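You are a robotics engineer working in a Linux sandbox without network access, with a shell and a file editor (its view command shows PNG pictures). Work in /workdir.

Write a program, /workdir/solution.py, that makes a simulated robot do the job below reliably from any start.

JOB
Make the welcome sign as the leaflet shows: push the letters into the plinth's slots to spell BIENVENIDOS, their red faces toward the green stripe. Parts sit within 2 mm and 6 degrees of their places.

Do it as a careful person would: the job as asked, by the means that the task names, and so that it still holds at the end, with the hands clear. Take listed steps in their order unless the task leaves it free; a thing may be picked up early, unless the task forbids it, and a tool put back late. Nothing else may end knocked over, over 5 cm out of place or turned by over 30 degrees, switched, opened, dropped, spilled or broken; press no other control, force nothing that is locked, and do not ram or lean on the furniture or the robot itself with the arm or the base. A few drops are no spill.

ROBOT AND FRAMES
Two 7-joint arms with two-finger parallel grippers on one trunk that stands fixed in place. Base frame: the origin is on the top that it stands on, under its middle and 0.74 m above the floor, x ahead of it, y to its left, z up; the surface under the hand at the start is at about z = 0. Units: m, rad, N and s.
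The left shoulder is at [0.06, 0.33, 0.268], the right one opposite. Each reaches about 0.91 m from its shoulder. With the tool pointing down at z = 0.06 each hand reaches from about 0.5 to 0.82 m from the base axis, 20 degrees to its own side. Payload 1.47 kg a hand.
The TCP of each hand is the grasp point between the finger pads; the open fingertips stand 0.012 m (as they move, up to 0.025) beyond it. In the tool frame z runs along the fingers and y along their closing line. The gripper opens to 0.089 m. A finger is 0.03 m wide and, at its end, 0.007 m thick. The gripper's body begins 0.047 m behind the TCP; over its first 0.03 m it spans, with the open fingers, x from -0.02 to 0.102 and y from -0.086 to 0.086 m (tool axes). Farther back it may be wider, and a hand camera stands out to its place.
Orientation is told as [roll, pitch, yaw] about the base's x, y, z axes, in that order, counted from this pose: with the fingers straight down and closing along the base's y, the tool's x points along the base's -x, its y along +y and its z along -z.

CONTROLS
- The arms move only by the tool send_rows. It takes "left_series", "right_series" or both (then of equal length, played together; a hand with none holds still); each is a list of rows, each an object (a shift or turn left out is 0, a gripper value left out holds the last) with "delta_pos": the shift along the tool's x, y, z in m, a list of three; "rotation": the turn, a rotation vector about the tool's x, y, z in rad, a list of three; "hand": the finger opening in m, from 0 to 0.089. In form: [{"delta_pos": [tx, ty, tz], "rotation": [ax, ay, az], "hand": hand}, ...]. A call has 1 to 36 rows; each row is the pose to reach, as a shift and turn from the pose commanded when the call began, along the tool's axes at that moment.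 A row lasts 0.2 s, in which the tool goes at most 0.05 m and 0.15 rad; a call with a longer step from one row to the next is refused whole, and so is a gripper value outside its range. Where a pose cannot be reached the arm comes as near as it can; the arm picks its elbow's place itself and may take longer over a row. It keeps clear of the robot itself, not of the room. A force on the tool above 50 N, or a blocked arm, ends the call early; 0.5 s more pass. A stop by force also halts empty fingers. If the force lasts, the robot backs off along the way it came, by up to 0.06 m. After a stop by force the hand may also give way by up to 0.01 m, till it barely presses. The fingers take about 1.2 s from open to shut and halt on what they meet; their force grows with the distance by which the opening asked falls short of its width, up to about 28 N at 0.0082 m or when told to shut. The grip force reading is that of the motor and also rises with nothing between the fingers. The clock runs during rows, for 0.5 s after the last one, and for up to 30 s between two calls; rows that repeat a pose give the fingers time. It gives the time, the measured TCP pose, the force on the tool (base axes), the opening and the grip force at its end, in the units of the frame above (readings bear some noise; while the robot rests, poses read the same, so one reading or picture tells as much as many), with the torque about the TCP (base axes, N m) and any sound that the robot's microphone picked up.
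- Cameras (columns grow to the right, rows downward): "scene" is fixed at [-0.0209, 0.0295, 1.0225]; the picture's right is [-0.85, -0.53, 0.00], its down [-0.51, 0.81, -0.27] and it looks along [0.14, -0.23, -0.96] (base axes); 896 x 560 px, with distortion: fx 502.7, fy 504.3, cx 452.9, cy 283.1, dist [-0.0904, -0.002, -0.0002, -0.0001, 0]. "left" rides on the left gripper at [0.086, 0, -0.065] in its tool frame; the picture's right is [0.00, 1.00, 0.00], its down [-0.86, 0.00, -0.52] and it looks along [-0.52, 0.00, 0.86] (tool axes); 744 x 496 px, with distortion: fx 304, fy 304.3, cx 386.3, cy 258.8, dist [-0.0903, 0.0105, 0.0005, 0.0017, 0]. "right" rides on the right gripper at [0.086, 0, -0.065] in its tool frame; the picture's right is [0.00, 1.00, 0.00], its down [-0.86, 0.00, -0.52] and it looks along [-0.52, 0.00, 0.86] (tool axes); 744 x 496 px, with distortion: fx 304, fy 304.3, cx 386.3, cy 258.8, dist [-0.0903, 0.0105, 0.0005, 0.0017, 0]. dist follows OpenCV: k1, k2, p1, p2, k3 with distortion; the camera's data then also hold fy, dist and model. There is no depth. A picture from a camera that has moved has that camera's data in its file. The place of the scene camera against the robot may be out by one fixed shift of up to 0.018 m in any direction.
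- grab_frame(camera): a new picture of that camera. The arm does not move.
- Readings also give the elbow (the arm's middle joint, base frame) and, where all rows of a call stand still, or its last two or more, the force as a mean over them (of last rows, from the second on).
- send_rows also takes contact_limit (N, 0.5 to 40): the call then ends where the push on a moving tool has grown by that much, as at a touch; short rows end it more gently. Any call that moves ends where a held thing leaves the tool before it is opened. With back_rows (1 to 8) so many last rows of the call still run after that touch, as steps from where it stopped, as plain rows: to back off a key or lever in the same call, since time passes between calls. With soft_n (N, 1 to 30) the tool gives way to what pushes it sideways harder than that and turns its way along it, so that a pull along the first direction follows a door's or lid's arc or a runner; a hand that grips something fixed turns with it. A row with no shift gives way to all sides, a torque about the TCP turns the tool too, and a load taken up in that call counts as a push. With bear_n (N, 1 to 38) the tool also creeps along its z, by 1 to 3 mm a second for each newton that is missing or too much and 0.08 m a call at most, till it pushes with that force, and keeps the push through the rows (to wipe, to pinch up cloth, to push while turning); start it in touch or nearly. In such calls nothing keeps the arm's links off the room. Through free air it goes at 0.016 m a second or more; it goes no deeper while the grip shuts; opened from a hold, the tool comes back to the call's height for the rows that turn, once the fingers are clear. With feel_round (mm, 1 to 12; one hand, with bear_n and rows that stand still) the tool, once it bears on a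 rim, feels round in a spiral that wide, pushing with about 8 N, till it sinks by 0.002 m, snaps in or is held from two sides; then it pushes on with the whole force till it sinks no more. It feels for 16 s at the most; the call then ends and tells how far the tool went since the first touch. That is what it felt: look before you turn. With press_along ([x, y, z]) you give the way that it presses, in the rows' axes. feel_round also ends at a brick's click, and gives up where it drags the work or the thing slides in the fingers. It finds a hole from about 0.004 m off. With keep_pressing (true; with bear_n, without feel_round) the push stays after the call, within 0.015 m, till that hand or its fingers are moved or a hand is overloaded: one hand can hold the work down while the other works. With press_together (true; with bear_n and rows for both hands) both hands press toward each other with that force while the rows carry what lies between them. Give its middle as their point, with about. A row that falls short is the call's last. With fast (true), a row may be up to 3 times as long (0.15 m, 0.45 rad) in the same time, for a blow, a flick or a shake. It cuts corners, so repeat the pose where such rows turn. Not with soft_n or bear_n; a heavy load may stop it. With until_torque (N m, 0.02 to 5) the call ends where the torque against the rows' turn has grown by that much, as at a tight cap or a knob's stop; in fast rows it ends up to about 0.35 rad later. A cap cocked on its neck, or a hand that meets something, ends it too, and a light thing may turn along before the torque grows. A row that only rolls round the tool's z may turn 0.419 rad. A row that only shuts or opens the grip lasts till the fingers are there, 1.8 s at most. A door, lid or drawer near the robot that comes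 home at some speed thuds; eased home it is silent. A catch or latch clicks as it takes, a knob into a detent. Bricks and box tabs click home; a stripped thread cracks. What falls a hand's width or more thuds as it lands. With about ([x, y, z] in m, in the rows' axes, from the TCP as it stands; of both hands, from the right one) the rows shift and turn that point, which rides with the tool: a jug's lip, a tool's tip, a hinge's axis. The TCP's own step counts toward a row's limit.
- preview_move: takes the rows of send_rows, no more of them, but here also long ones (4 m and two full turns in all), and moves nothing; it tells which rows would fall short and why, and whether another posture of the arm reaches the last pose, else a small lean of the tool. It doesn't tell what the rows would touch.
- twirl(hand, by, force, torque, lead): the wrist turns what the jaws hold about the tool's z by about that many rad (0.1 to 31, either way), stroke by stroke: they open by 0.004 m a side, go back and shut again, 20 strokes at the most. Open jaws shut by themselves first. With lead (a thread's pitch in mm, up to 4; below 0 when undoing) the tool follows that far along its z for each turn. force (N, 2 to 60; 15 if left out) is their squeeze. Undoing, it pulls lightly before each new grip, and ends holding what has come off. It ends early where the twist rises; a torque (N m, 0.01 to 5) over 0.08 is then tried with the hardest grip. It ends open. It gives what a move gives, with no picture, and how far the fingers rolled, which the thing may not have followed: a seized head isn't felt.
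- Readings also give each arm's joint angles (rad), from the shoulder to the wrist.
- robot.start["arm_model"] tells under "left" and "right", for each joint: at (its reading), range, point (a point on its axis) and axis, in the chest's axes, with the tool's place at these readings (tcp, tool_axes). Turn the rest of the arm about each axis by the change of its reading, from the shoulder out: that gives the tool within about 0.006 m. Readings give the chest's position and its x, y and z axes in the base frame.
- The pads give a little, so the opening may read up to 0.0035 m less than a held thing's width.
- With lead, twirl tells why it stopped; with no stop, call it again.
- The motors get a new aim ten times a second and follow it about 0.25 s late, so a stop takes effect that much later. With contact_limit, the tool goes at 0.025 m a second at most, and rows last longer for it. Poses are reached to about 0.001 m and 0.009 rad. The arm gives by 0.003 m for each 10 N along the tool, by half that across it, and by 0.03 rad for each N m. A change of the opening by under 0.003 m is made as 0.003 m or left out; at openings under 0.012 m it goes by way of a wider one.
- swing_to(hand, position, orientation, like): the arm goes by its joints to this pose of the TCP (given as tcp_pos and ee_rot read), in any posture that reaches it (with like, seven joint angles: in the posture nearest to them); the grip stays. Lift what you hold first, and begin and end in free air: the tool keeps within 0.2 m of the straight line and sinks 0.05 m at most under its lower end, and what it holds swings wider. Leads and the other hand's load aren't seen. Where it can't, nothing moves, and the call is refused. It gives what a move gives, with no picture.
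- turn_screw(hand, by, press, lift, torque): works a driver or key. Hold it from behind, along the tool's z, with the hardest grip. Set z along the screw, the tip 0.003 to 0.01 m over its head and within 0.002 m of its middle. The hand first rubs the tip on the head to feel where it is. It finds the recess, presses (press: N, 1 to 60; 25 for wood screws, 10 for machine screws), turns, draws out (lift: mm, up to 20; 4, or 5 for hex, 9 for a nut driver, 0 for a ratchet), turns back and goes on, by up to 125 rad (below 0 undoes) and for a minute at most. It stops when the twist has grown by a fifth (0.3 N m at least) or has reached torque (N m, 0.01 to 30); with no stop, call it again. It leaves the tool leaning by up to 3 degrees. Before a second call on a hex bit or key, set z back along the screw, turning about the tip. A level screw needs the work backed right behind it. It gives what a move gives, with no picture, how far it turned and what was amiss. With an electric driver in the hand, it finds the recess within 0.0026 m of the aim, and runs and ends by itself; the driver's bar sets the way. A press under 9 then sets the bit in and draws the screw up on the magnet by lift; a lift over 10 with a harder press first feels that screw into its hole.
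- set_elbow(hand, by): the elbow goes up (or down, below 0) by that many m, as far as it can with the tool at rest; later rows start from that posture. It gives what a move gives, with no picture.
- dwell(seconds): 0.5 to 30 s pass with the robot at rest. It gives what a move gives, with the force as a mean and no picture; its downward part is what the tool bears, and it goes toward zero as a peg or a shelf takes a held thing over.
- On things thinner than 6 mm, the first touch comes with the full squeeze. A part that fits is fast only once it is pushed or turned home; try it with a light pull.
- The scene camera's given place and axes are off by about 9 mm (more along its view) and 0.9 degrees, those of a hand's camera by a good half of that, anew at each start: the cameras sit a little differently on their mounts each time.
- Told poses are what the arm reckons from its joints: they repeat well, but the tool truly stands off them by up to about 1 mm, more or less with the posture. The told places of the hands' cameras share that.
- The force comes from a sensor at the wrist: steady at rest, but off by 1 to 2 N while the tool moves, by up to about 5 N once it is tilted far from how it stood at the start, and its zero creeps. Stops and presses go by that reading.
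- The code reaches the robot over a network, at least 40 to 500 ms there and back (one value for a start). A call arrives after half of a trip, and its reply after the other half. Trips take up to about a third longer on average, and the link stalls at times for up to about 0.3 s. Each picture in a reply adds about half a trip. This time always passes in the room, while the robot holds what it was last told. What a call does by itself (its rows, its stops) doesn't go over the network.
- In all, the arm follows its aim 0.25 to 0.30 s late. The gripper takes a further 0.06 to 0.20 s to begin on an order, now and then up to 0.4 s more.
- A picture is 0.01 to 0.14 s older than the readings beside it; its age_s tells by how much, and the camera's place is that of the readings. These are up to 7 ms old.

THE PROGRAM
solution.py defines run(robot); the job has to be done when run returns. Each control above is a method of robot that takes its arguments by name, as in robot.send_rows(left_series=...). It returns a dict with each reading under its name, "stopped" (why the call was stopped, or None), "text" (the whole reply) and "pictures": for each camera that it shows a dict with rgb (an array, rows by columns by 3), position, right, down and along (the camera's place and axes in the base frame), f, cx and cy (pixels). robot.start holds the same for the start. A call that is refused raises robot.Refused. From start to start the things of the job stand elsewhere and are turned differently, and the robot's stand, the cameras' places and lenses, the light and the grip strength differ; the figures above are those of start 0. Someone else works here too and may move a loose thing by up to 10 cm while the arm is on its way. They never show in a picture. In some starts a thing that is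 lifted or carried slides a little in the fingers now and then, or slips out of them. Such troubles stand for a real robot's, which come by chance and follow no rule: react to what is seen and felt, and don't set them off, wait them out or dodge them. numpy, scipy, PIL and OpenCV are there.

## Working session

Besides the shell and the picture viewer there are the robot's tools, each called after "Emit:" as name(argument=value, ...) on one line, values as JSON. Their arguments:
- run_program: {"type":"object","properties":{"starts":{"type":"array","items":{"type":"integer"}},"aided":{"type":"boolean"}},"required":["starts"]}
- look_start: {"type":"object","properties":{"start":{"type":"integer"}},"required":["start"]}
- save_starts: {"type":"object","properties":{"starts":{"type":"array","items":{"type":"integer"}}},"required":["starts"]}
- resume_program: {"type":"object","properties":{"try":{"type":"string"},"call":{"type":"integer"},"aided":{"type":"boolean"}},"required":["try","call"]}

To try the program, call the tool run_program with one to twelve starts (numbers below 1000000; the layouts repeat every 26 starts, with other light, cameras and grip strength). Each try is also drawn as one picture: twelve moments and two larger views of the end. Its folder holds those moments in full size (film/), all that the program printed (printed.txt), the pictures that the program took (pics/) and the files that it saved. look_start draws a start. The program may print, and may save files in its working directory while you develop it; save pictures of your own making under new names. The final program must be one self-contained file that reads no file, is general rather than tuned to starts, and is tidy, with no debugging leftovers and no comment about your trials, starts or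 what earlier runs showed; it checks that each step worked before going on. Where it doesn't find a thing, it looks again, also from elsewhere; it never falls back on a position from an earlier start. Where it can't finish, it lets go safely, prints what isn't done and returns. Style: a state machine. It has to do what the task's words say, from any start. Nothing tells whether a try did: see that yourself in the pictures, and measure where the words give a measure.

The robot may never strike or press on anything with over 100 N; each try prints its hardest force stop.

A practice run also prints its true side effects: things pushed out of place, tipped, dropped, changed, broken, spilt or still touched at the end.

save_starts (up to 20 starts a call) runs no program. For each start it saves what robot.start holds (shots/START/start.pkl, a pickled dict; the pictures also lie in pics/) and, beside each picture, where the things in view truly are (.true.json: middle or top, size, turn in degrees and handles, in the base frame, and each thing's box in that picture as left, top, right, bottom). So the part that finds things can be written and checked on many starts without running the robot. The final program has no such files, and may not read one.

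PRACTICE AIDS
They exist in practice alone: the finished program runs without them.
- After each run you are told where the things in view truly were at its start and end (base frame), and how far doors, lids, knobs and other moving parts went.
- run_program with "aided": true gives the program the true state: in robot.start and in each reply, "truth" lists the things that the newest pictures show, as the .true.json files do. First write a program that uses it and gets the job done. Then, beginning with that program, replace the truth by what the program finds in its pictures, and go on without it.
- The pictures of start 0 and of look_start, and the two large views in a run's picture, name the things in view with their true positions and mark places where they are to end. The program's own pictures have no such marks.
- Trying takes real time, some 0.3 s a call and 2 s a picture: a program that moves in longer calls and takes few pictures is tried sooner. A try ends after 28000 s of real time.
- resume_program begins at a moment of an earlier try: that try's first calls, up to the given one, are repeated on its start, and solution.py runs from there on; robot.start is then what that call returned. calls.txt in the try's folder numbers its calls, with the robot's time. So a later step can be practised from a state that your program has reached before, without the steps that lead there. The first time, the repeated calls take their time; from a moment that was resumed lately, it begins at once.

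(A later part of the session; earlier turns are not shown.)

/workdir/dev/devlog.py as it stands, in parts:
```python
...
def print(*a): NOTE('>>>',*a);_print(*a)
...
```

Emit:
run_program(starts=[186,188,190,191,194,196,198,206,208,210,226,227])

```text
start 186: the program ran to its end; ended at 609 s after 369 calls; force stops 0; side effects: none; picture: runs/044_start186/film.png
truly, at the start (base frame, m): sign plinth middle [0.233, -0.121, 0.019], turned 108.0 degrees; red letter b middle [0.175, -0.52, 0.043], turned -90.0 degrees; red letter i middle [0.175, 0.21, 0.043], turned -90.0 degrees; red letter e middle [0.235, 0.15, 0.043], turned -90.0 degrees; red letter n middle [0.115, -0.46, 0.043], turned -90.0 degrees; red letter v middle [0.115, 0.21, 0.043], turned -90.0 degrees; red letter e middle [0.235, -0.52, 0.043], turned -90.0 degrees; red letter n middle [0.175, 0.15, 0.043], turned -90.0 degrees; red letter i middle [0.175, -0.46, 0.043], turned -90.0 degrees; red letter d middle [0.115, -0.52, 0.043], turned -90.0 degrees; red letter o middle [0.235, 0.21, 0.043], turned -90.0 degrees; red letter s middle [0.115, 0.15, 0.043], turned -90.0 degrees; leaflet middle [0.505, -0.089, 0.133], turned -85.0 degrees
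truly, at the end (base frame, m): sign plinth middle [0.233, -0.121, 0.019], turned 108.0 degrees; red letter b middle [0.29, -0.299, 0.063], turned 108.0 degrees; red letter i middle [0.28, -0.267, 0.063], turned 108.0 degrees; red letter e middle [0.233, -0.119, 0.063], turned 108.0 degrees; red letter n middle [0.221, -0.081, 0.063], turned 108.0 degrees; red letter v middle [0.245, -0.158, 0.063], turned 108.0 degrees; red letter e middle [0.27, -0.236, 0.063], turned 108.0 degrees; red letter n middle [0.258, -0.198, 0.063], turned 108.0 degrees; red letter i middle [0.21, -0.048, 0.063], turned 108.0 degrees; red letter d middle [0.2, -0.017, 0.063], turned 108.0 degrees; red letter o middle [0.188, 0.021, 0.063], turned 108.0 degrees; red letter s middle [0.176, 0.058, 0.063], turned 107.0 degrees
The sign is done.

start 188: the program ran to its end; ended at 536 s after 333 calls; force stops 0; side effects: none; picture: runs/044_start188/film.png
truly, at the start (base frame, m): sign plinth middle [0.222, -0.182, 0.019], turned -93.0 degrees; red letter b middle [0.175, -0.52, 0.043], turned -90.0 degrees; red letter i middle [0.175, 0.21, 0.043], turned -90.0 degrees; red letter e middle [0.235, 0.15, 0.043], turned -90.0 degrees; red letter n middle [0.115, -0.46, 0.043], turned -90.0 degrees; red letter v middle [0.115, 0.21, 0.043], turned -90.0 degrees; red letter e middle [0.235, -0.52, 0.043], turned -90.0 degrees; red letter n middle [0.175, 0.15, 0.043], turned -90.0 degrees; red letter i middle [0.175, -0.46, 0.043], turned -90.0 degrees; red letter d middle [0.115, -0.52, 0.043], turned -90.0 degrees; red letter o middle [0.235, 0.21, 0.043], turned -90.0 degrees; red letter s middle [0.115, 0.15, 0.043], turned -90.0 degrees; leaflet middle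 [0.437, -0.174, 0.133], turned -100.0 degrees
truly, at the end (base frame, m): sign plinth middle [0.222, -0.182, 0.019], turned -93.0 degrees; red letter b middle [0.232, 0.005, 0.063], turned -93.0 degrees; red letter i middle [0.23, -0.028, 0.063], turned -93.0 degrees; red letter e middle [0.228, -0.06, 0.063], turned -93.0 degrees; red letter n middle [0.219, -0.223, 0.063], turned -93.0 degrees; red letter v middle [0.224, -0.143, 0.063], turned -93.0 degrees; red letter e middle [0.222, -0.183, 0.063], turned -93.0 degrees; red letter n middle [0.226, -0.1, 0.063], turned -93.0 degrees; red letter i middle [0.217, -0.258, 0.063], turned -93.0 degrees; red letter d middle [0.215, -0.291, 0.063], turned -93.0 degrees; red letter o middle [0.213, -0.33, 0.063], turned -94.0 degrees; red letter s middle [0.211, -0.369, 0.063], turned -93.0 degrees; handle bar middle [0.075, 0.62, 0.018], turned -90.0 degrees
The sign is done.

start 190: the program ran to its end; ended at 649 s after 393 calls; force stops 0; side effects: none; picture: runs/044_start190/film.png
truly, at the start (base frame, m): sign plinth middle [0.216, -0.208, 0.019], turned 93.0 degrees; red letter b middle [0.175, -0.52, 0.043], turned -90.0 degrees; red letter i middle [0.175, 0.21, 0.043], turned -90.0 degrees; red letter e middle [0.235, 0.15, 0.043], turned -90.0 degrees; red letter n middle [0.115, -0.46, 0.043], turned -90.0 degrees; red letter v middle [0.115, 0.21, 0.043], turned -90.0 degrees; red letter e middle [0.235, -0.52, 0.043], turned -90.0 degrees; red letter n middle [0.175, 0.15, 0.043], turned -90.0 degrees; red letter i middle [0.175, -0.46, 0.043], turned -90.0 degrees; red letter d middle [0.115, -0.52, 0.043], turned -90.0 degrees; red letter o middle [0.235, 0.21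, 0.043], turned -90.0 degrees; red letter s middle [0.115, 0.15, 0.043], turned -90.0 degrees; leaflet middle [0.433, -0.077, 0.133], turned -95.0 degrees
truly, at the end (base frame, m): sign plinth middle [0.216, -0.208, 0.019], turned 93.0 degrees; red letter b middle [0.227, -0.394, 0.063], turned 94.0 degrees; red letter i middle [0.212, -0.132, 0.063], turned 93.0 degrees; red letter e middle [0.223, -0.329, 0.063], turned 93.0 degrees; red letter n middle [0.214, -0.166, 0.063], turned 93.0 degrees; red letter v middle [0.218, -0.247, 0.063], turned 93.0 degrees; red letter e middle [0.216, -0.206, 0.063], turned 94.0 degrees; red letter n middle [0.221, -0.289, 0.063], turned 93.0 degrees; red letter i middle [0.225, -0.361, 0.063], turned 93.0 degrees; red letter d middle [0.21, -0.099, 0.063], turned 93.0 degrees; red letter o middle [0.208, -0.059, 0.063], turned 93.0 degrees; red letter s middle [0.206, -0.02, 0.063], turned 93.0 degrees; handle bar middle [0.075, 0.62, 0.018], turned -90.0 degrees
The sign is done.

start 191: the program ran to its end; ended at 520 s after 337 calls; force stops 0; side effects: none; picture: runs/044_start191/film.png
truly, at the start (base frame, m): sign plinth middle [0.227, -0.156, 0.019], turned -89.0 degrees; red letter b middle [0.175, -0.52, 0.043], turned -90.0 degrees; red letter i middle [0.175, 0.21, 0.043], turned -90.0 degrees; red letter e middle [0.235, 0.15, 0.043], turned -90.0 degrees; red letter n middle [0.115, -0.46, 0.043], turned -90.0 degrees; red letter v middle [0.115, 0.21, 0.043], turned -90.0 degrees; red letter e middle [0.235, -0.52, 0.043], turned -90.0 degrees; red letter n middle [0.175, 0.15, 0.043], turned -90.0 degrees; red letter i middle [0.175, -0.46, 0.043], turned -90.0 degrees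; red letter d middle [0.115, -0.52, 0.043], turned -90.0 degrees; red letter o middle [0.235, 0.21, 0.043], turned -90.0 degrees; red letter s middle [0.115, 0.15, 0.043], turned -90.0 degrees; leaflet middle [0.497, -0.144, 0.133], turned -94.0 degrees
truly, at the end (base frame, m): sign plinth middle [0.227, -0.155, 0.019], turned -89.0 degrees; red letter b middle [0.225, 0.031, 0.063], turned -90.0 degrees; red letter i middle [0.225, -0.002, 0.063], turned -89.0 degrees; red letter e middle [0.225, -0.034, 0.063], turned -89.0 degrees; red letter n middle [0.227, -0.197, 0.063], turned -90.0 degrees; red letter v middle [0.226, -0.117, 0.063], turned -89.0 degrees; red letter e middle [0.227, -0.157, 0.063], turned -90.0 degrees; red letter n middle [0.226, -0.074, 0.063], turned -89.0 degrees; red letter i middle [0.228, -0.232, 0.063], turned -89.0 degrees; red letter d middle [0.228, -0.265, 0.063], turned -89.0 degrees; red letter o middle [0.228, -0.304, 0.063], turned -90.0 degrees; red letter s middle [0.229, -0.343, 0.063], turned -90.0 degrees; handle bar middle [0.075, 0.62, 0.018], turned -90.0 degrees
The sign is done.

start 194: the program ran to its end; ended at 533 s after 333 calls; force stops 0; side effects: none; picture: runs/044_start194/film.png
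truly, at the start (base frame, m): sign plinth middle [0.202, -0.181, 0.019], turned -81.0 degrees; red letter b middle [0.175, -0.52, 0.043], turned -90.0 degrees; red letter i middle [0.175, 0.21, 0.043], turned -90.0 degrees; red letter e middle [0.235, 0.15, 0.043], turned -90.0 degrees; red letter n middle [0.115, -0.46, 0.043], turned -90.0 degrees; red letter v middle [0.115, 0.21, 0.043], turned -90.0 degrees; red letter e middle [0.235, -0.52, 0.043], turned -90.0 degrees; red letter n middle [0.175, 0.15, 0.043], turned -90.0 degrees; red letter i middle [0.175, -0.46, 0.043], turned -90.0 degrees; red letter d middle [0.115, -0.52, 0.043], turned -90.0 degrees; red letter o middle [0.235, 0.21, 0.043], turned -90.0 degrees; red letter s middle [0.115, 0.15, 0.043], turned -90.0 degrees; leaflet middle [0.482, -0.124, 0.133], turned -82.0 degrees
truly, at the end (base frame, m): sign plinth middle [0.202, -0.181, 0.019], turned -81.0 degrees; red letter b middle [0.174, 0.003, 0.063], turned -82.0 degrees; red letter i middle [0.179, -0.03, 0.063], turned -81.0 degrees; red letter e middle [0.184, -0.061, 0.063], turned -81.0 degrees; red letter v middle [0.196, -0.143, 0.063], turned -81.0 degrees; red letter n middle [0.19, -0.101, 0.063], turned -82.0 degrees; red letter d middle [0.218, -0.289, 0.063], turned -81.0 degrees; red letter o middle [0.224, -0.328, 0.063], turned -81.0 degrees; red letter s middle [0.23, -0.367, 0.063], turned -82.0 degrees
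The sign is done.

start 196: the program ran to its end; ended at 591 s after 377 calls; force stops 0; side effects: none; picture: runs/044_start196/film.png
truly, at the start (base frame, m): sign plinth middle [0.24, -0.145, 0.019], turned 82.0 degrees; red letter b middle [0.175, -0.52, 0.043], turned -90.0 degrees; red letter i middle [0.175, 0.21, 0.043], turned -90.0 degrees; red letter e middle [0.235, 0.15, 0.043], turned -90.0 degrees; red letter n middle [0.115, -0.46, 0.043], turned -90.0 degrees; red letter v middle [0.115, 0.21, 0.043], turned -90.0 degrees; red letter e middle [0.235, -0.52, 0.043], turned -90.0 degrees; red letter n middle [0.175, 0.15, 0.043], turned -90.0 degrees; red letter i middle [0.175, -0.46, 0.043], turned -90.0 degrees; red letter d middle [0.115, -0.52, 0.043], turned -90.0 degrees; red letter o middle [0.235, 0.21, 0.043], turned -90.0 degrees; red letter s middle [0.115, 0.15, 0.043], turned -90.0 degrees; leaflet middle [0.505, -0.124, 0.133], turned -84.0 degrees
truly, at the end (base frame, m): sign plinth middle [0.24, -0.145, 0.019], turned 82.0 degrees; red letter b middle [0.214, -0.33, 0.063], turned 82.0 degrees; red letter i middle [0.25, -0.069, 0.063], turned 82.0 degrees; red letter e middle [0.24, -0.143, 0.063], turned 82.0 degrees; red letter n middle [0.245, -0.104, 0.063], turned 82.0 degrees; red letter v middle [0.234, -0.183, 0.063], turned 82.0 degrees; red letter e middle [0.223, -0.265, 0.063], turned 82.0 degrees; red letter n middle [0.229, -0.226, 0.063], turned 82.0 degrees; red letter i middle [0.219, -0.297, 0.063], turned 82.0 degrees; red letter d middle [0.255, -0.037, 0.063], turned 82.0 degrees; red letter o middle [0.26, 0.002, 0.063], turned 82.0 degrees; red letter s middle [0.265,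 0.041, 0.063], turned 82.0 degrees
The plinth is not where it was.
The sign is done.

start 198: the program ran to its end; ended at 634 s after 331 calls; force stops 0; side effects: none; picture: runs/044_start198/film.png
truly, at the start (base frame, m): sign plinth middle [0.248, -0.181, 0.019], turned -100.0 degrees; red letter b middle [0.175, -0.52, 0.043], turned -90.0 degrees; red letter i middle [0.175, 0.21, 0.043], turned -90.0 degrees; red letter e middle [0.235, 0.15, 0.043], turned -90.0 degrees; red letter n middle [0.115, -0.46, 0.043], turned -90.0 degrees; red letter v middle [0.115, 0.21, 0.043], turned -90.0 degrees; red letter e middle [0.235, -0.52, 0.043], turned -90.0 degrees; red letter n middle [0.175, 0.15, 0.043], turned -90.0 degrees; red letter i middle [0.175, -0.46, 0.043], turned -90.0 degrees; red letter d middle [0.115, -0.52, 0.043], turned -90.0 degrees; red letter o middle [0.235, 0.21, 0.043], turned -90.0 degrees; red letter s middle [0.115, 0.15, 0.043], turned -90.0 degrees; leaflet middle [0.487, -0.097, 0.133], turned -94.0 degrees
truly, at the end (base frame, m): sign plinth middle [0.248, -0.181, 0.019], turned -100.0 degrees; red letter b middle [0.28, 0.003, 0.063], turned -100.0 degrees; red letter i middle [0.275, -0.03, 0.063], turned -100.0 degrees; red letter e middle [0.269, -0.062, 0.063], turned -100.0 degrees; red letter n middle [0.242, -0.222, 0.063], turned -100.0 degrees; red letter v middle [0.255, -0.143, 0.063], turned -100.0 degrees; red letter e middle [0.248, -0.183, 0.063], turned -100.0 degrees; red letter n middle [0.262, -0.1, 0.063], turned -100.0 degrees; red letter i middle [0.236, -0.256, 0.063], turned -100.0 degrees; red letter d middle [0.23, -0.289, 0.063], turned -100.0 degrees; red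 letter o middle [0.223, -0.328, 0.063], turned -100.0 degrees; red letter s middle [0.217, -0.366, 0.063], turned -100.0 degrees; handle bar middle [0.075, 0.62, 0.018], turned -90.0 degrees
The sign is done.

start 206: the program ran to its end; ended at 597 s after 345 calls; force stops 0; side effects: none; picture: runs/044_start206/film.png
truly, at the start (base frame, m): sign plinth middle [0.21, -0.197, 0.019], turned -94.0 degrees; red letter b middle [0.175, -0.52, 0.043], turned -90.0 degrees; red letter i middle [0.175, 0.21, 0.043], turned -90.0 degrees; red letter e middle [0.235, 0.15, 0.043], turned -90.0 degrees; red letter n middle [0.115, -0.46, 0.043], turned -90.0 degrees; red letter v middle [0.115, 0.21, 0.043], turned -90.0 degrees; red letter e middle [0.235, -0.52, 0.043], turned -90.0 degrees; red letter n middle [0.175, 0.15, 0.043], turned -90.0 degrees; red letter i middle [0.175, -0.46, 0.043], turned -90.0 degrees; red letter d middle [0.115, -0.52, 0.043], turned -90.0 degrees; red letter o middle [0.235, 0.21, 0.043], turned -90.0 degrees; red letter s middle [0.115, 0.15, 0.043], turned -90.0 degrees; leaflet middle [0.486, -0.247, 0.133], turned -83.0 degrees
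truly, at the end (base frame, m): sign plinth middle [0.21, -0.197, 0.019], turned -94.0 degrees; red letter b middle [0.224, -0.01, 0.063], turned -94.0 degrees; red letter i middle [0.221, -0.043, 0.063], turned -94.0 degrees; red letter e middle [0.219, -0.075, 0.063], turned -94.0 degrees; red letter v middle [0.213, -0.158, 0.063], turned -94.0 degrees; red letter n middle [0.216, -0.115, 0.063], turned -94.0 degrees; red letter d middle [0.202, -0.305, 0.063], turned -94.0 degrees; red letter o middle [0.199, -0.345, 0.063], turned -95.0 degrees; red letter s middle [0.196, -0.383, 0.063], turned -94.0 degrees
The sign is done.

start 208: the program ran to its end; ended at 593 s after 340 calls; force stops 0; side effects: none; picture: runs/044_start208/film.png
truly, at the start (base frame, m): sign plinth middle [0.244, -0.181, 0.019], turned -106.0 degrees; red letter b middle [0.175, -0.52, 0.043], turned -90.0 degrees; red letter i middle [0.175, 0.21, 0.043], turned -90.0 degrees; red letter e middle [0.235, 0.15, 0.043], turned -90.0 degrees; red letter n middle [0.115, -0.46, 0.043], turned -90.0 degrees; red letter v middle [0.115, 0.21, 0.043], turned -90.0 degrees; red letter e middle [0.235, -0.52, 0.043], turned -90.0 degrees; red letter n middle [0.175, 0.15, 0.043], turned -90.0 degrees; red letter i middle [0.175, -0.46, 0.043], turned -90.0 degrees; red letter d middle [0.115, -0.52, 0.043], turned -90.0 degrees; red letter o middle [0.235, 0.21, 0.043], turned -90.0 degrees; red letter s middle [0.115, 0.15, 0.043], turned -90.0 degrees; leaflet middle [0.504, -0.119, 0.133], turned -97.0 degrees
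truly, at the end (base frame, m): sign plinth middle [0.244, -0.181, 0.019], turned -106.0 degrees; red letter b middle [0.295, -0.001, 0.063], turned -106.0 degrees; red letter i middle [0.286, -0.033, 0.063], turned -106.0 degrees; red letter e middle [0.277, -0.064, 0.063], turned -106.0 degrees; red letter n middle [0.233, -0.221, 0.063], turned -106.0 degrees; red letter v middle [0.255, -0.144, 0.063], turned -106.0 degrees; red letter e middle [0.244, -0.182, 0.063], turned -106.0 degrees; red letter n middle [0.267, -0.102, 0.063], turned -106.0 degrees; red letter i middle [0.224, -0.254, 0.063], turned -106.0 degrees; red letter d middle [0.215, -0.286, 0.063], turned -106.0 degrees; red letter o middle [0.204, -0.324, 0.063], turned -106.0 degrees; red letter s middle [0.194, -0.361, 0.063], turned -106.0 degrees
The sign is done.

start 210: the program ran to its end; ended at 566 s after 350 calls; force stops 0; side effects: none; picture: runs/044_start210/film.png
truly, at the start (base frame, m): sign plinth middle [0.301, -0.275, 0.019], turned 91.0 degrees; red letter b middle [0.175, -0.52, 0.043], turned -90.0 degrees; red letter i middle [0.175, 0.21, 0.043], turned -90.0 degrees; red letter e middle [0.235, 0.15, 0.043], turned -90.0 degrees; red letter n middle [0.115, -0.46, 0.043], turned -90.0 degrees; red letter v middle [0.115, 0.21, 0.043], turned -90.0 degrees; red letter e middle [0.235, -0.52, 0.043], turned -90.0 degrees; red letter n middle [0.175, 0.15, 0.043], turned -90.0 degrees; red letter i middle [0.175, -0.46, 0.043], turned -90.0 degrees; red letter d middle [0.115, -0.52, 0.043], turned -90.0 degrees; red letter o middle [0.235, 0.21, 0.043], turned -90.0 degrees; red letter s middle [0.115, 0.15, 0.043], turned -90.0 degrees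; leaflet middle [0.508, -0.168, 0.133], turned -92.0 degrees
truly, at the end (base frame, m): sign plinth middle [0.301, -0.275, 0.019], turned 91.0 degrees; red letter b middle [0.304, -0.462, 0.063], turned 91.0 degrees; red letter i middle [0.303, -0.428, 0.063], turned 91.0 degrees; red letter e middle [0.301, -0.273, 0.063], turned 91.0 degrees; red letter n middle [0.301, -0.234, 0.063], turned 91.0 degrees; red letter v middle [0.302, -0.314, 0.063], turned 91.0 degrees; red letter e middle [0.303, -0.396, 0.063], turned 91.0 degrees; red letter n middle [0.302, -0.357, 0.063], turned 91.0 degrees; red letter i middle [0.3, -0.199, 0.063], turned 91.0 degrees; red letter d middle [0.3, -0.166, 0.063], turned 91.0 degrees; red letter o middle [0.299, -0.126, 0.063], turned 91.0 degrees; red letter s middle [0.299, -0.087, 0.063], turned 91.0 degrees; handle bar middle [0.075, 0.62, 0.018], turned -90.0 degrees
The sign is done.

start 226: the program ran to its end; ended at 654 s after 376 calls; force stops 0; side effects: none; picture: runs/044_start226/film.png
truly, at the start (base frame, m): sign plinth middle [0.194, -0.206, 0.019], turned -92.0 degrees; red letter b middle [0.125, -0.52, 0.043], turned -90.0 degrees; red letter i middle [0.125, 0.21, 0.043], turned -90.0 degrees; red letter e middle [0.185, 0.15, 0.043], turned -90.0 degrees; red letter n middle [0.065, -0.46, 0.043], turned -90.0 degrees; red letter v middle [0.065, 0.21, 0.043], turned -90.0 degrees; red letter e middle [0.185, -0.52, 0.043], turned -90.0 degrees; red letter n middle [0.125, 0.15, 0.043], turned -90.0 degrees; red letter i middle [0.125, -0.46, 0.043], turned -90.0 degrees; red letter d middle [0.065, -0.52, 0.043], turned -90.0 degrees; red letter o middle [0.185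, 0.21, 0.043], turned -90.0 degrees; red letter s middle [0.065, 0.15, 0.043], turned -90.0 degrees; leaflet middle [0.385, -0.054, 0.133], turned -94.0 degrees
truly, at the end (base frame, m): sign plinth middle [0.194, -0.206, 0.019], turned -92.0 degrees; red letter b middle [0.202, -0.019, 0.063], turned -93.0 degrees; red letter i middle [0.201, -0.053, 0.063], turned -93.0 degrees; red letter e middle [0.199, -0.085, 0.063], turned -93.0 degrees; red letter n middle [0.192, -0.247, 0.063], turned -93.0 degrees; red letter v middle [0.196, -0.167, 0.063], turned -92.0 degrees; red letter e middle [0.194, -0.208, 0.063], turned -93.0 degrees; red letter n middle [0.197, -0.124, 0.063], turned -93.0 degrees; red letter i middle [0.191, -0.282, 0.063], turned -93.0 degrees; red letter d middle [0.189, -0.315, 0.063], turned -93.0 degrees; red letter o middle [0.187, -0.354, 0.063], turned -93.0 degrees; red letter s middle [0.186, -0.393, 0.063], turned -92.0 degrees; handle bar middle [0.025, 0.62, 0.018], turned -90.0 degrees; cross divider middle [0.125, 0.595, 0.03], turned -90.0 degrees
The sign is done.

start 227: the program ran to its end; ended at 575 s after 362 calls; force stops 0; side effects: none; picture: runs/044_start227/film.png
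truly, at the start (base frame, m): sign plinth middle [0.211, -0.135, 0.019], turned -96.0 degrees; red letter b middle [0.175, -0.52, 0.043], turned -90.0 degrees; red letter i middle [0.175, 0.21, 0.043], turned -90.0 degrees; red letter e middle [0.235, 0.15, 0.043], turned -90.0 degrees; red letter n middle [0.115, -0.46, 0.043], turned -90.0 degrees; red letter v middle [0.115, 0.21, 0.043], turned -90.0 degrees; red letter e middle [0.235, -0.52, 0.043], turned -90.0 degrees; red letter n middle [0.175, 0.15, 0.043], turned -90.0 degrees; red letter i middle [0.175, -0.46, 0.043], turned -90.0 degrees; red letter d middle [0.115, -0.52, 0.043], turned -90.0 degrees; red letter o middle [0.235, 0.21, 0.043], turned -90.0 degrees; red letter s middle [0.115, 0.15, 0.043], turned -90.0 degrees; leaflet middle [0.494, -0.095, 0.133], turned -90.0 degrees
truly, at the end (base frame, m): sign plinth middle [0.211, -0.135, 0.019], turned -96.0 degrees; red letter b middle [0.232, 0.051, 0.063], turned -97.0 degrees; red letter i middle [0.228, 0.017, 0.063], turned -96.0 degrees; red letter e middle [0.225, -0.014, 0.063], turned -96.0 degrees; red letter n middle [0.206, -0.176, 0.063], turned -97.0 degrees; red letter v middle [0.215, -0.097, 0.063], turned -96.0 degrees; red letter e middle [0.211, -0.137, 0.063], turned -97.0 degrees; red letter n middle [0.22, -0.054, 0.063], turned -97.0 degrees; red letter i middle [0.202, -0.211, 0.063], turned -97.0 degrees; red letter d middle [0.199, -0.244, 0.063], turned -97.0 degrees; red letter o middle [0.194, -0.283, 0.063], turned -96.0 degrees; red letter s middle [0.19, -0.321, 0.063], turned -97.0 degrees; handle bar middle [0.075, 0.62, 0.018], turned -90.0 degrees
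INSERT: the right hand was stopped short
The sign is done.
```

```bash
cd /workdir; md5sum solution.py; cat > /tmp/ends.py <<'E'
import glob,os,cv2,numpy as np,sys
t=[]
for d in sorted(sum((glob.glob(f'/workdir/runs/{r}_start*') for r in sys.argv[1:]),[])):
    fs=sorted(glob.glob(d+'/pics/*.png'),key=lambda f:int(os.path.basename(f).split('_')[0]))[-3:]
    im=max((cv2.imread(f) for f in fs),key=lambda i:((i[...,2]>1.7*i[...,1].astype(int))&(i[...,2]>60)).sum())
    im=cv2.resize(im[40:270][::-1,::-1],(465,144),interpolation=cv2.INTER_AREA); cv2.putText(im,d.split('start')[1],(3,138),0,0.55,(255,255,0),2); t.append(im)
t+=[np.zeros_like(t[0])]*(-len(t)%3)
cv2.imwrite('/tmp/ends.png',np.vstack([np.hstack(t[i:i+3]) for i in range(0,len(t),3)]))
E
python3 /tmp/ends.py 044
```

```text
b01c8867876f4ff93b64e39ab950f2e9  solution.py
```

View /tmp/ends.png

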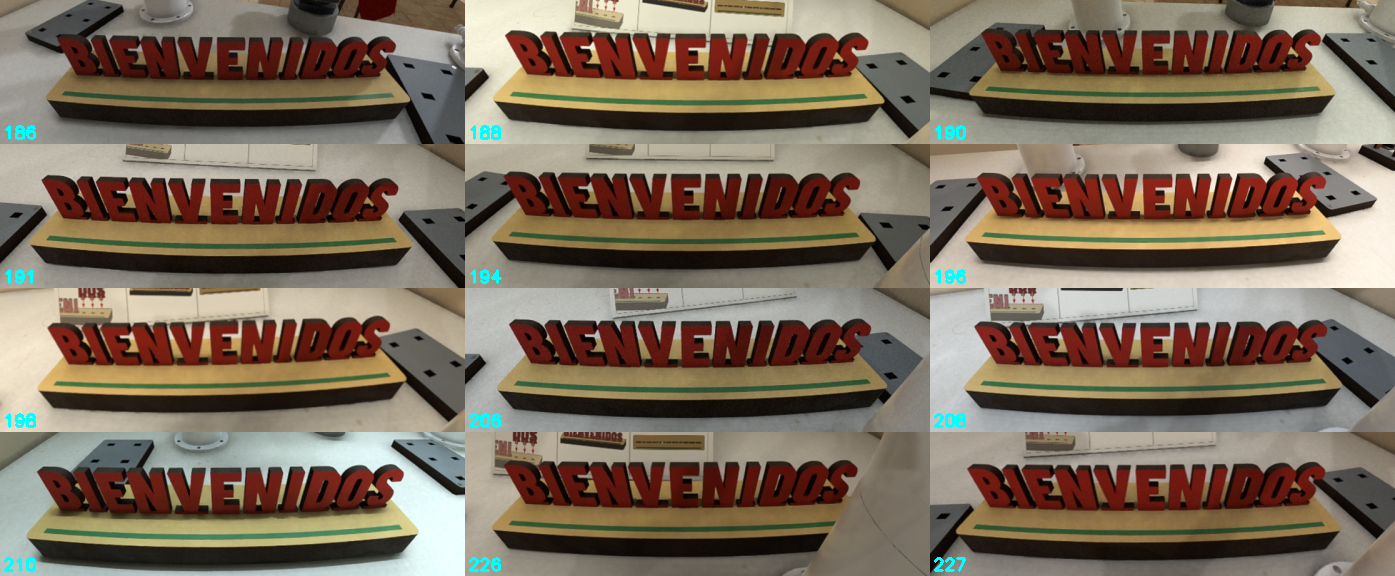

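Emit:
run_program(starts=[193,219])

```text
start 193: the program ran to its end; ended at 628 s after 377 calls; force stops 0; side effects: none; picture: runs/045_start193/film.png
truly, at the start (base frame, m): sign plinth middle [0.208, -0.121, 0.019], turned -95.0 degrees; red letter b middle [0.175, -0.52, 0.043], turned -90.0 degrees; red letter i middle [0.175, 0.21, 0.043], turned -90.0 degrees; red letter e middle [0.235, 0.15, 0.043], turned -90.0 degrees; red letter n middle [0.115, -0.46, 0.043], turned -90.0 degrees; red letter v middle [0.115, 0.21, 0.043], turned -90.0 degrees; red letter e middle [0.235, -0.52, 0.043], turned -90.0 degrees; red letter n middle [0.175, 0.15, 0.043], turned -90.0 degrees; red letter i middle [0.175, -0.46, 0.043], turned -90.0 degrees; red letter d middle [0.115, -0.52, 0.043], turned -90.0 degrees; red letter o middle [0.235, 0.21, 0.043], turned -90.0 degrees; red letter s middle [0.115, 0.15, 0.043], turned -90.0 degrees; leaflet middle [0.469, -0.128, 0.133], turned -78.0 degrees
truly, at the end (base frame, m): sign plinth middle [0.208, -0.121, 0.019], turned -95.0 degrees; red letter b middle [0.226, 0.065, 0.063], turned -96.0 degrees; red letter i middle [0.223, 0.031, 0.063], turned -95.0 degrees; red letter e middle [0.22, -0.001, 0.063], turned -96.0 degrees; red letter v middle [0.212, -0.083, 0.063], turned -96.0 degrees; red letter e middle [0.208, -0.123, 0.063], turned -95.0 degrees; red letter n middle [0.216, -0.04, 0.063], turned -96.0 degrees; red letter o middle [0.194, -0.269, 0.063], turned -95.0 degrees; red letter s middle [0.191, -0.308, 0.063], turned -95.0 degrees
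PICK: the right hand was stopped short
The sign is done.

start 219: the program ran to its end; ended at 576 s after 354 calls; force stops 0; side effects: none; picture: runs/045_start219/film.png
truly, at the start (base frame, m): sign plinth middle [0.208, -0.121, 0.019], turned -95.0 degrees; red letter b middle [0.175, -0.52, 0.043], turned -90.0 degrees; red letter i middle [0.175, 0.21, 0.043], turned -90.0 degrees; red letter e middle [0.235, 0.15, 0.043], turned -90.0 degrees; red letter n middle [0.115, -0.46, 0.043], turned -90.0 degrees; red letter v middle [0.115, 0.21, 0.043], turned -90.0 degrees; red letter e middle [0.235, -0.52, 0.043], turned -90.0 degrees; red letter n middle [0.175, 0.15, 0.043], turned -90.0 degrees; red letter i middle [0.175, -0.46, 0.043], turned -90.0 degrees; red letter d middle [0.115, -0.52, 0.043], turned -90.0 degrees; red letter o middle [0.235, 0.21, 0.043], turned -90.0 degrees; red letter s middle [0.115, 0.15, 0.043], turned -90.0 degrees; leaflet middle [0.469, -0.128, 0.133], turned -78.0 degrees
truly, at the end (base frame, m): sign plinth middle [0.208, -0.121, 0.019], turned -95.0 degrees; red letter b middle [0.225, 0.065, 0.063], turned -95.0 degrees; red letter i middle [0.223, 0.031, 0.063], turned -95.0 degrees; red letter e middle [0.219, 0.0, 0.063], turned -95.0 degrees; red letter n middle [0.204, -0.163, 0.063], turned -96.0 degrees; red letter v middle [0.211, -0.083, 0.063], turned -95.0 degrees; red letter e middle [0.208, -0.123, 0.063], turned -95.0 degrees; red letter n middle [0.216, -0.04, 0.063], turned -95.0 degrees; red letter i middle [0.201, -0.197, 0.063], turned -95.0 degrees; red letter d middle [0.198, -0.23, 0.063], turned -95.0 degrees; red letter o middle [0.194, -0.269, 0.063],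 turned -96.0 degrees; red letter s middle [0.191, -0.308, 0.063], turned -95.0 degrees; handle bar middle [0.075, 0.62, 0.018], turned -90.0 degrees
The sign is done.
```

```bash
cd /workdir && md5sum solution.py dev/final_v43.py && python3 /tmp/ends.py 045 && ls -la /tmp/ends.png
```

```text
b01c8867876f4ff93b64e39ab950f2e9  solution.py
b01c8867876f4ff93b64e39ab950f2e9  dev/final_v43.py
-rw-r--r-- 1 agent agent 200088 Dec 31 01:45 /tmp/ends.png
```

View /tmp/ends.png

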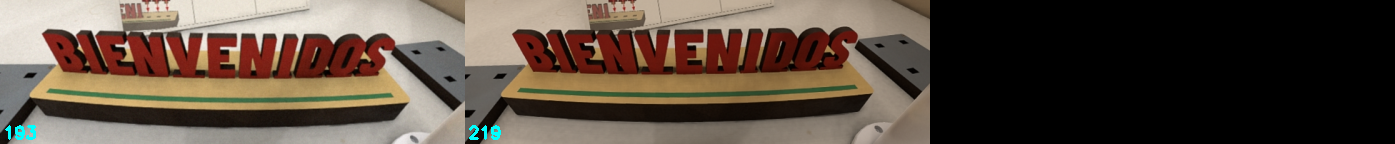

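```bash
cd /workdir && ls; cat /tmp/ends.py; ls -t /tmp/*.py | head -20; ls -t dev | head -40
```

```text
__pycache__
dev
pics
runs
shots
solution.py
start0
import glob,os,cv2,numpy as np,sys
t=[]
for d in sorted(sum((glob.glob(f'/workdir/runs/{r}_start*') for r in sys.argv[1:]),[])):
    fs=sorted(glob.glob(d+'/pics/*.png'),key=lambda f:int(os.path.basename(f).split('_')[0]))[-3:]
    im=max((cv2.imread(f) for f in fs),key=lambda i:((i[...,2]>1.7*i[...,1].astype(int))&(i[...,2]>60)).sum())
    im=cv2.resize(im[40:270][::-1,::-1],(465,144),interpolation=cv2.INTER_AREA); cv2.putText(im,d.split('start')[1],(3,138),0,0.55,(255,255,0),2); t.append(im)
t+=[np.zeros_like(t[0])]*(-len(t)%3)
cv2.imwrite('/tmp/ends.png',np.vstack([np.hstack(t[i:i+3]) for i in range(0,len(t),3)]))
/tmp/ends.py
/tmp/meas.py
/tmp/rest.py
/tmp/cy.py
/tmp/rt.py
/tmp/sw4.py
/tmp/sw3.py
/tmp/sw2.py
/tmp/sw.py
/tmp/t9.py
/tmp/t8.py
/tmp/ed2.py
/tmp/feas.py
/tmp/ed1.py
/tmp/fitb4.py
/tmp/lay.py
/tmp/mast.py
/tmp/fitb3.py
/tmp/fitb2.py
/tmp/fitb.py
src_v43
final_v43.py
exp14.py
src_v37
final_v37.py
src
src_v35
exp13.py
src_v34
final_v34.py
exp9.py
exp10.py
src_v31
exp12.py
exp11.py
m1.png
final_v25.py
exp8.py
final.sh
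src_v24
m2.png
devlog.py
dev_samples.py
exp7.py
exp6.py
lib.py
exp5.py
exp4.py
glyphs.pkl
exp3.py
crop.py
exp2.py
exp1.py
build.sh
model.py
ovl.py
kin.py
base.py
m3.png
mont.py
```

```bash
cd /workdir && ls -d */04[345]* */*/04[345]* 2>/dev/null | head -40; find . -maxdepth 3 -path '*044*' | head -40
```

```text
runs/043_start193
runs/044_start186
runs/044_start188
runs/044_start190
runs/044_start191
runs/044_start194
runs/044_start196
runs/044_start198
runs/044_start206
runs/044_start208
runs/044_start210
runs/044_start226
runs/044_start227
runs/045_start193
runs/045_start219
./runs/044_start198
./runs/044_start198/film
./runs/044_start198/calls.txt
./runs/044_start198/solution.py
./runs/044_start198/printed.txt
./runs/044_start198/pics
./runs/044_start198/film.png
./runs/044_start226
./runs/044_start226/film
./runs/044_start226/calls.txt
./runs/044_start226/solution.py
./runs/044_start226/printed.txt
./runs/044_start226/pics
./runs/044_start226/film.png
./runs/044_start227
./runs/044_start227/film
./runs/044_start227/calls.txt
./runs/044_start227/solution.py
./runs/044_start227/printed.txt
./runs/044_start227/pics
./runs/044_start227/film.png
./runs/044_start208
./runs/044_start208/film
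./runs/044_start208/calls.txt
./runs/044_start208/solution.py
./runs/044_start208/printed.txt
./runs/044_start208/pics
./runs/044_start208/film.png
./runs/044_start210
./runs/044_start210/film
./runs/044_start210/calls.txt
./runs/044_start210/solution.py
./runs/044_start210/printed.txt
./runs/044_start210/pics
./runs/044_start210/film.png
./runs/044_start196
./runs/044_start196/film
./runs/044_start196/calls.txt
./runs/044_start196/solution.py
./runs/044_start196/printed.txt
```

```bash
cd /workdir && cat /tmp/meas.py | head -80; echo ------; cat runs/045_start193/printed.txt | cut -c1-600 | tail -40; echo ------; for d in runs/044_start* runs/045_start*; do echo $d $(md5sum < $d/solution.py | cut -c1-8) $(wc -l < $d/printed.txt); done
```

```text
import numpy as np,sys
SX=np.array([-186.7,-153.2,-121.3,-81.7,-38.6,1.8,41.4,76.1,109.3,148.7,187.5])
N='BIENVENIDOS'
for line in sys.stdin:
    v=line.split(); s=v[0]; v=np.array(v[1:],float); P,yaw,L=v[:2],np.radians(v[2]),v[3:].reshape(11,2)
    d=np.array([np.cos(yaw),np.sin(yaw)]); o=np.argsort((L-P)@d); D=L[o]-P
    d=D.T@SX; d/=np.linalg.norm(d)
    print(s,''.join(N[i] for i in o),'worst off %.1f mm'%np.linalg.norm(D-np.outer(SX,d),axis=1).max(),'line vs plinth %.1f deg'%np.degrees(np.arctan2(d[1],d[0])-yaw))
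------
PICK: the right hand was stopped short
The sign is done.
------
runs/044_start186 b01c8867 1
runs/044_start188 b01c8867 1
runs/044_start190 b01c8867 1
runs/044_start191 b01c8867 1
runs/044_start194 b01c8867 1
runs/044_start196 b01c8867 2
runs/044_start198 b01c8867 1
runs/044_start206 b01c8867 1
runs/044_start208 b01c8867 1
runs/044_start210 b01c8867 1
runs/044_start226 b01c8867 1
runs/044_start227 b01c8867 2
runs/045_start193 b01c8867 2
runs/045_start219 b01c8867 1
```

```bash
cd /workdir && ls runs | sed 's/.*start//' | sort -n | uniq | tr '\n' ' '; echo; python3 -c "
print([ (s, s%26) for s in (186,188,190,191,194,196,198,206,208,210,226,227,193,219)])
done={s%26 for s in (186,188,190,191,194,196,198,206,208,210,226,227,193,219)}
print('layouts not yet run by the final file:', [ (l, 260+l) for l in range(26) if l not in done])"
```

```text
0 1 2 3 4 5 9 10 15 18 19 20 21 24 25 30 44 104 105 107 110 111 112 114 116 117 118 130 131 132 133 134 135 136 137 138 139 140 142 143 144 145 146 147 148 149 150 151 152 153 154 155 156 157 158 159 160 161 162 163 164 165 166 168 169 170 171 172 173 174 175 176 177 178 179 180 181 182 183 184 185 186 188 190 191 193 194 196 198 200 201 206 208 210 219 226 227 
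[(186, 4), (188, 6), (190, 8), (191, 9), (194, 12), (196, 14), (198, 16), (206, 24), (208, 0), (210, 2), (226, 18), (227, 19), (193, 11), (219, 11)]
layouts not yet run by the final file: [(1, 261), (3, 263), (5, 265), (7, 267), (10, 270), (13, 273), (15, 275), (17, 277), (20, 280), (21, 281), (22, 282), (23, 283), (25, 285)]
```

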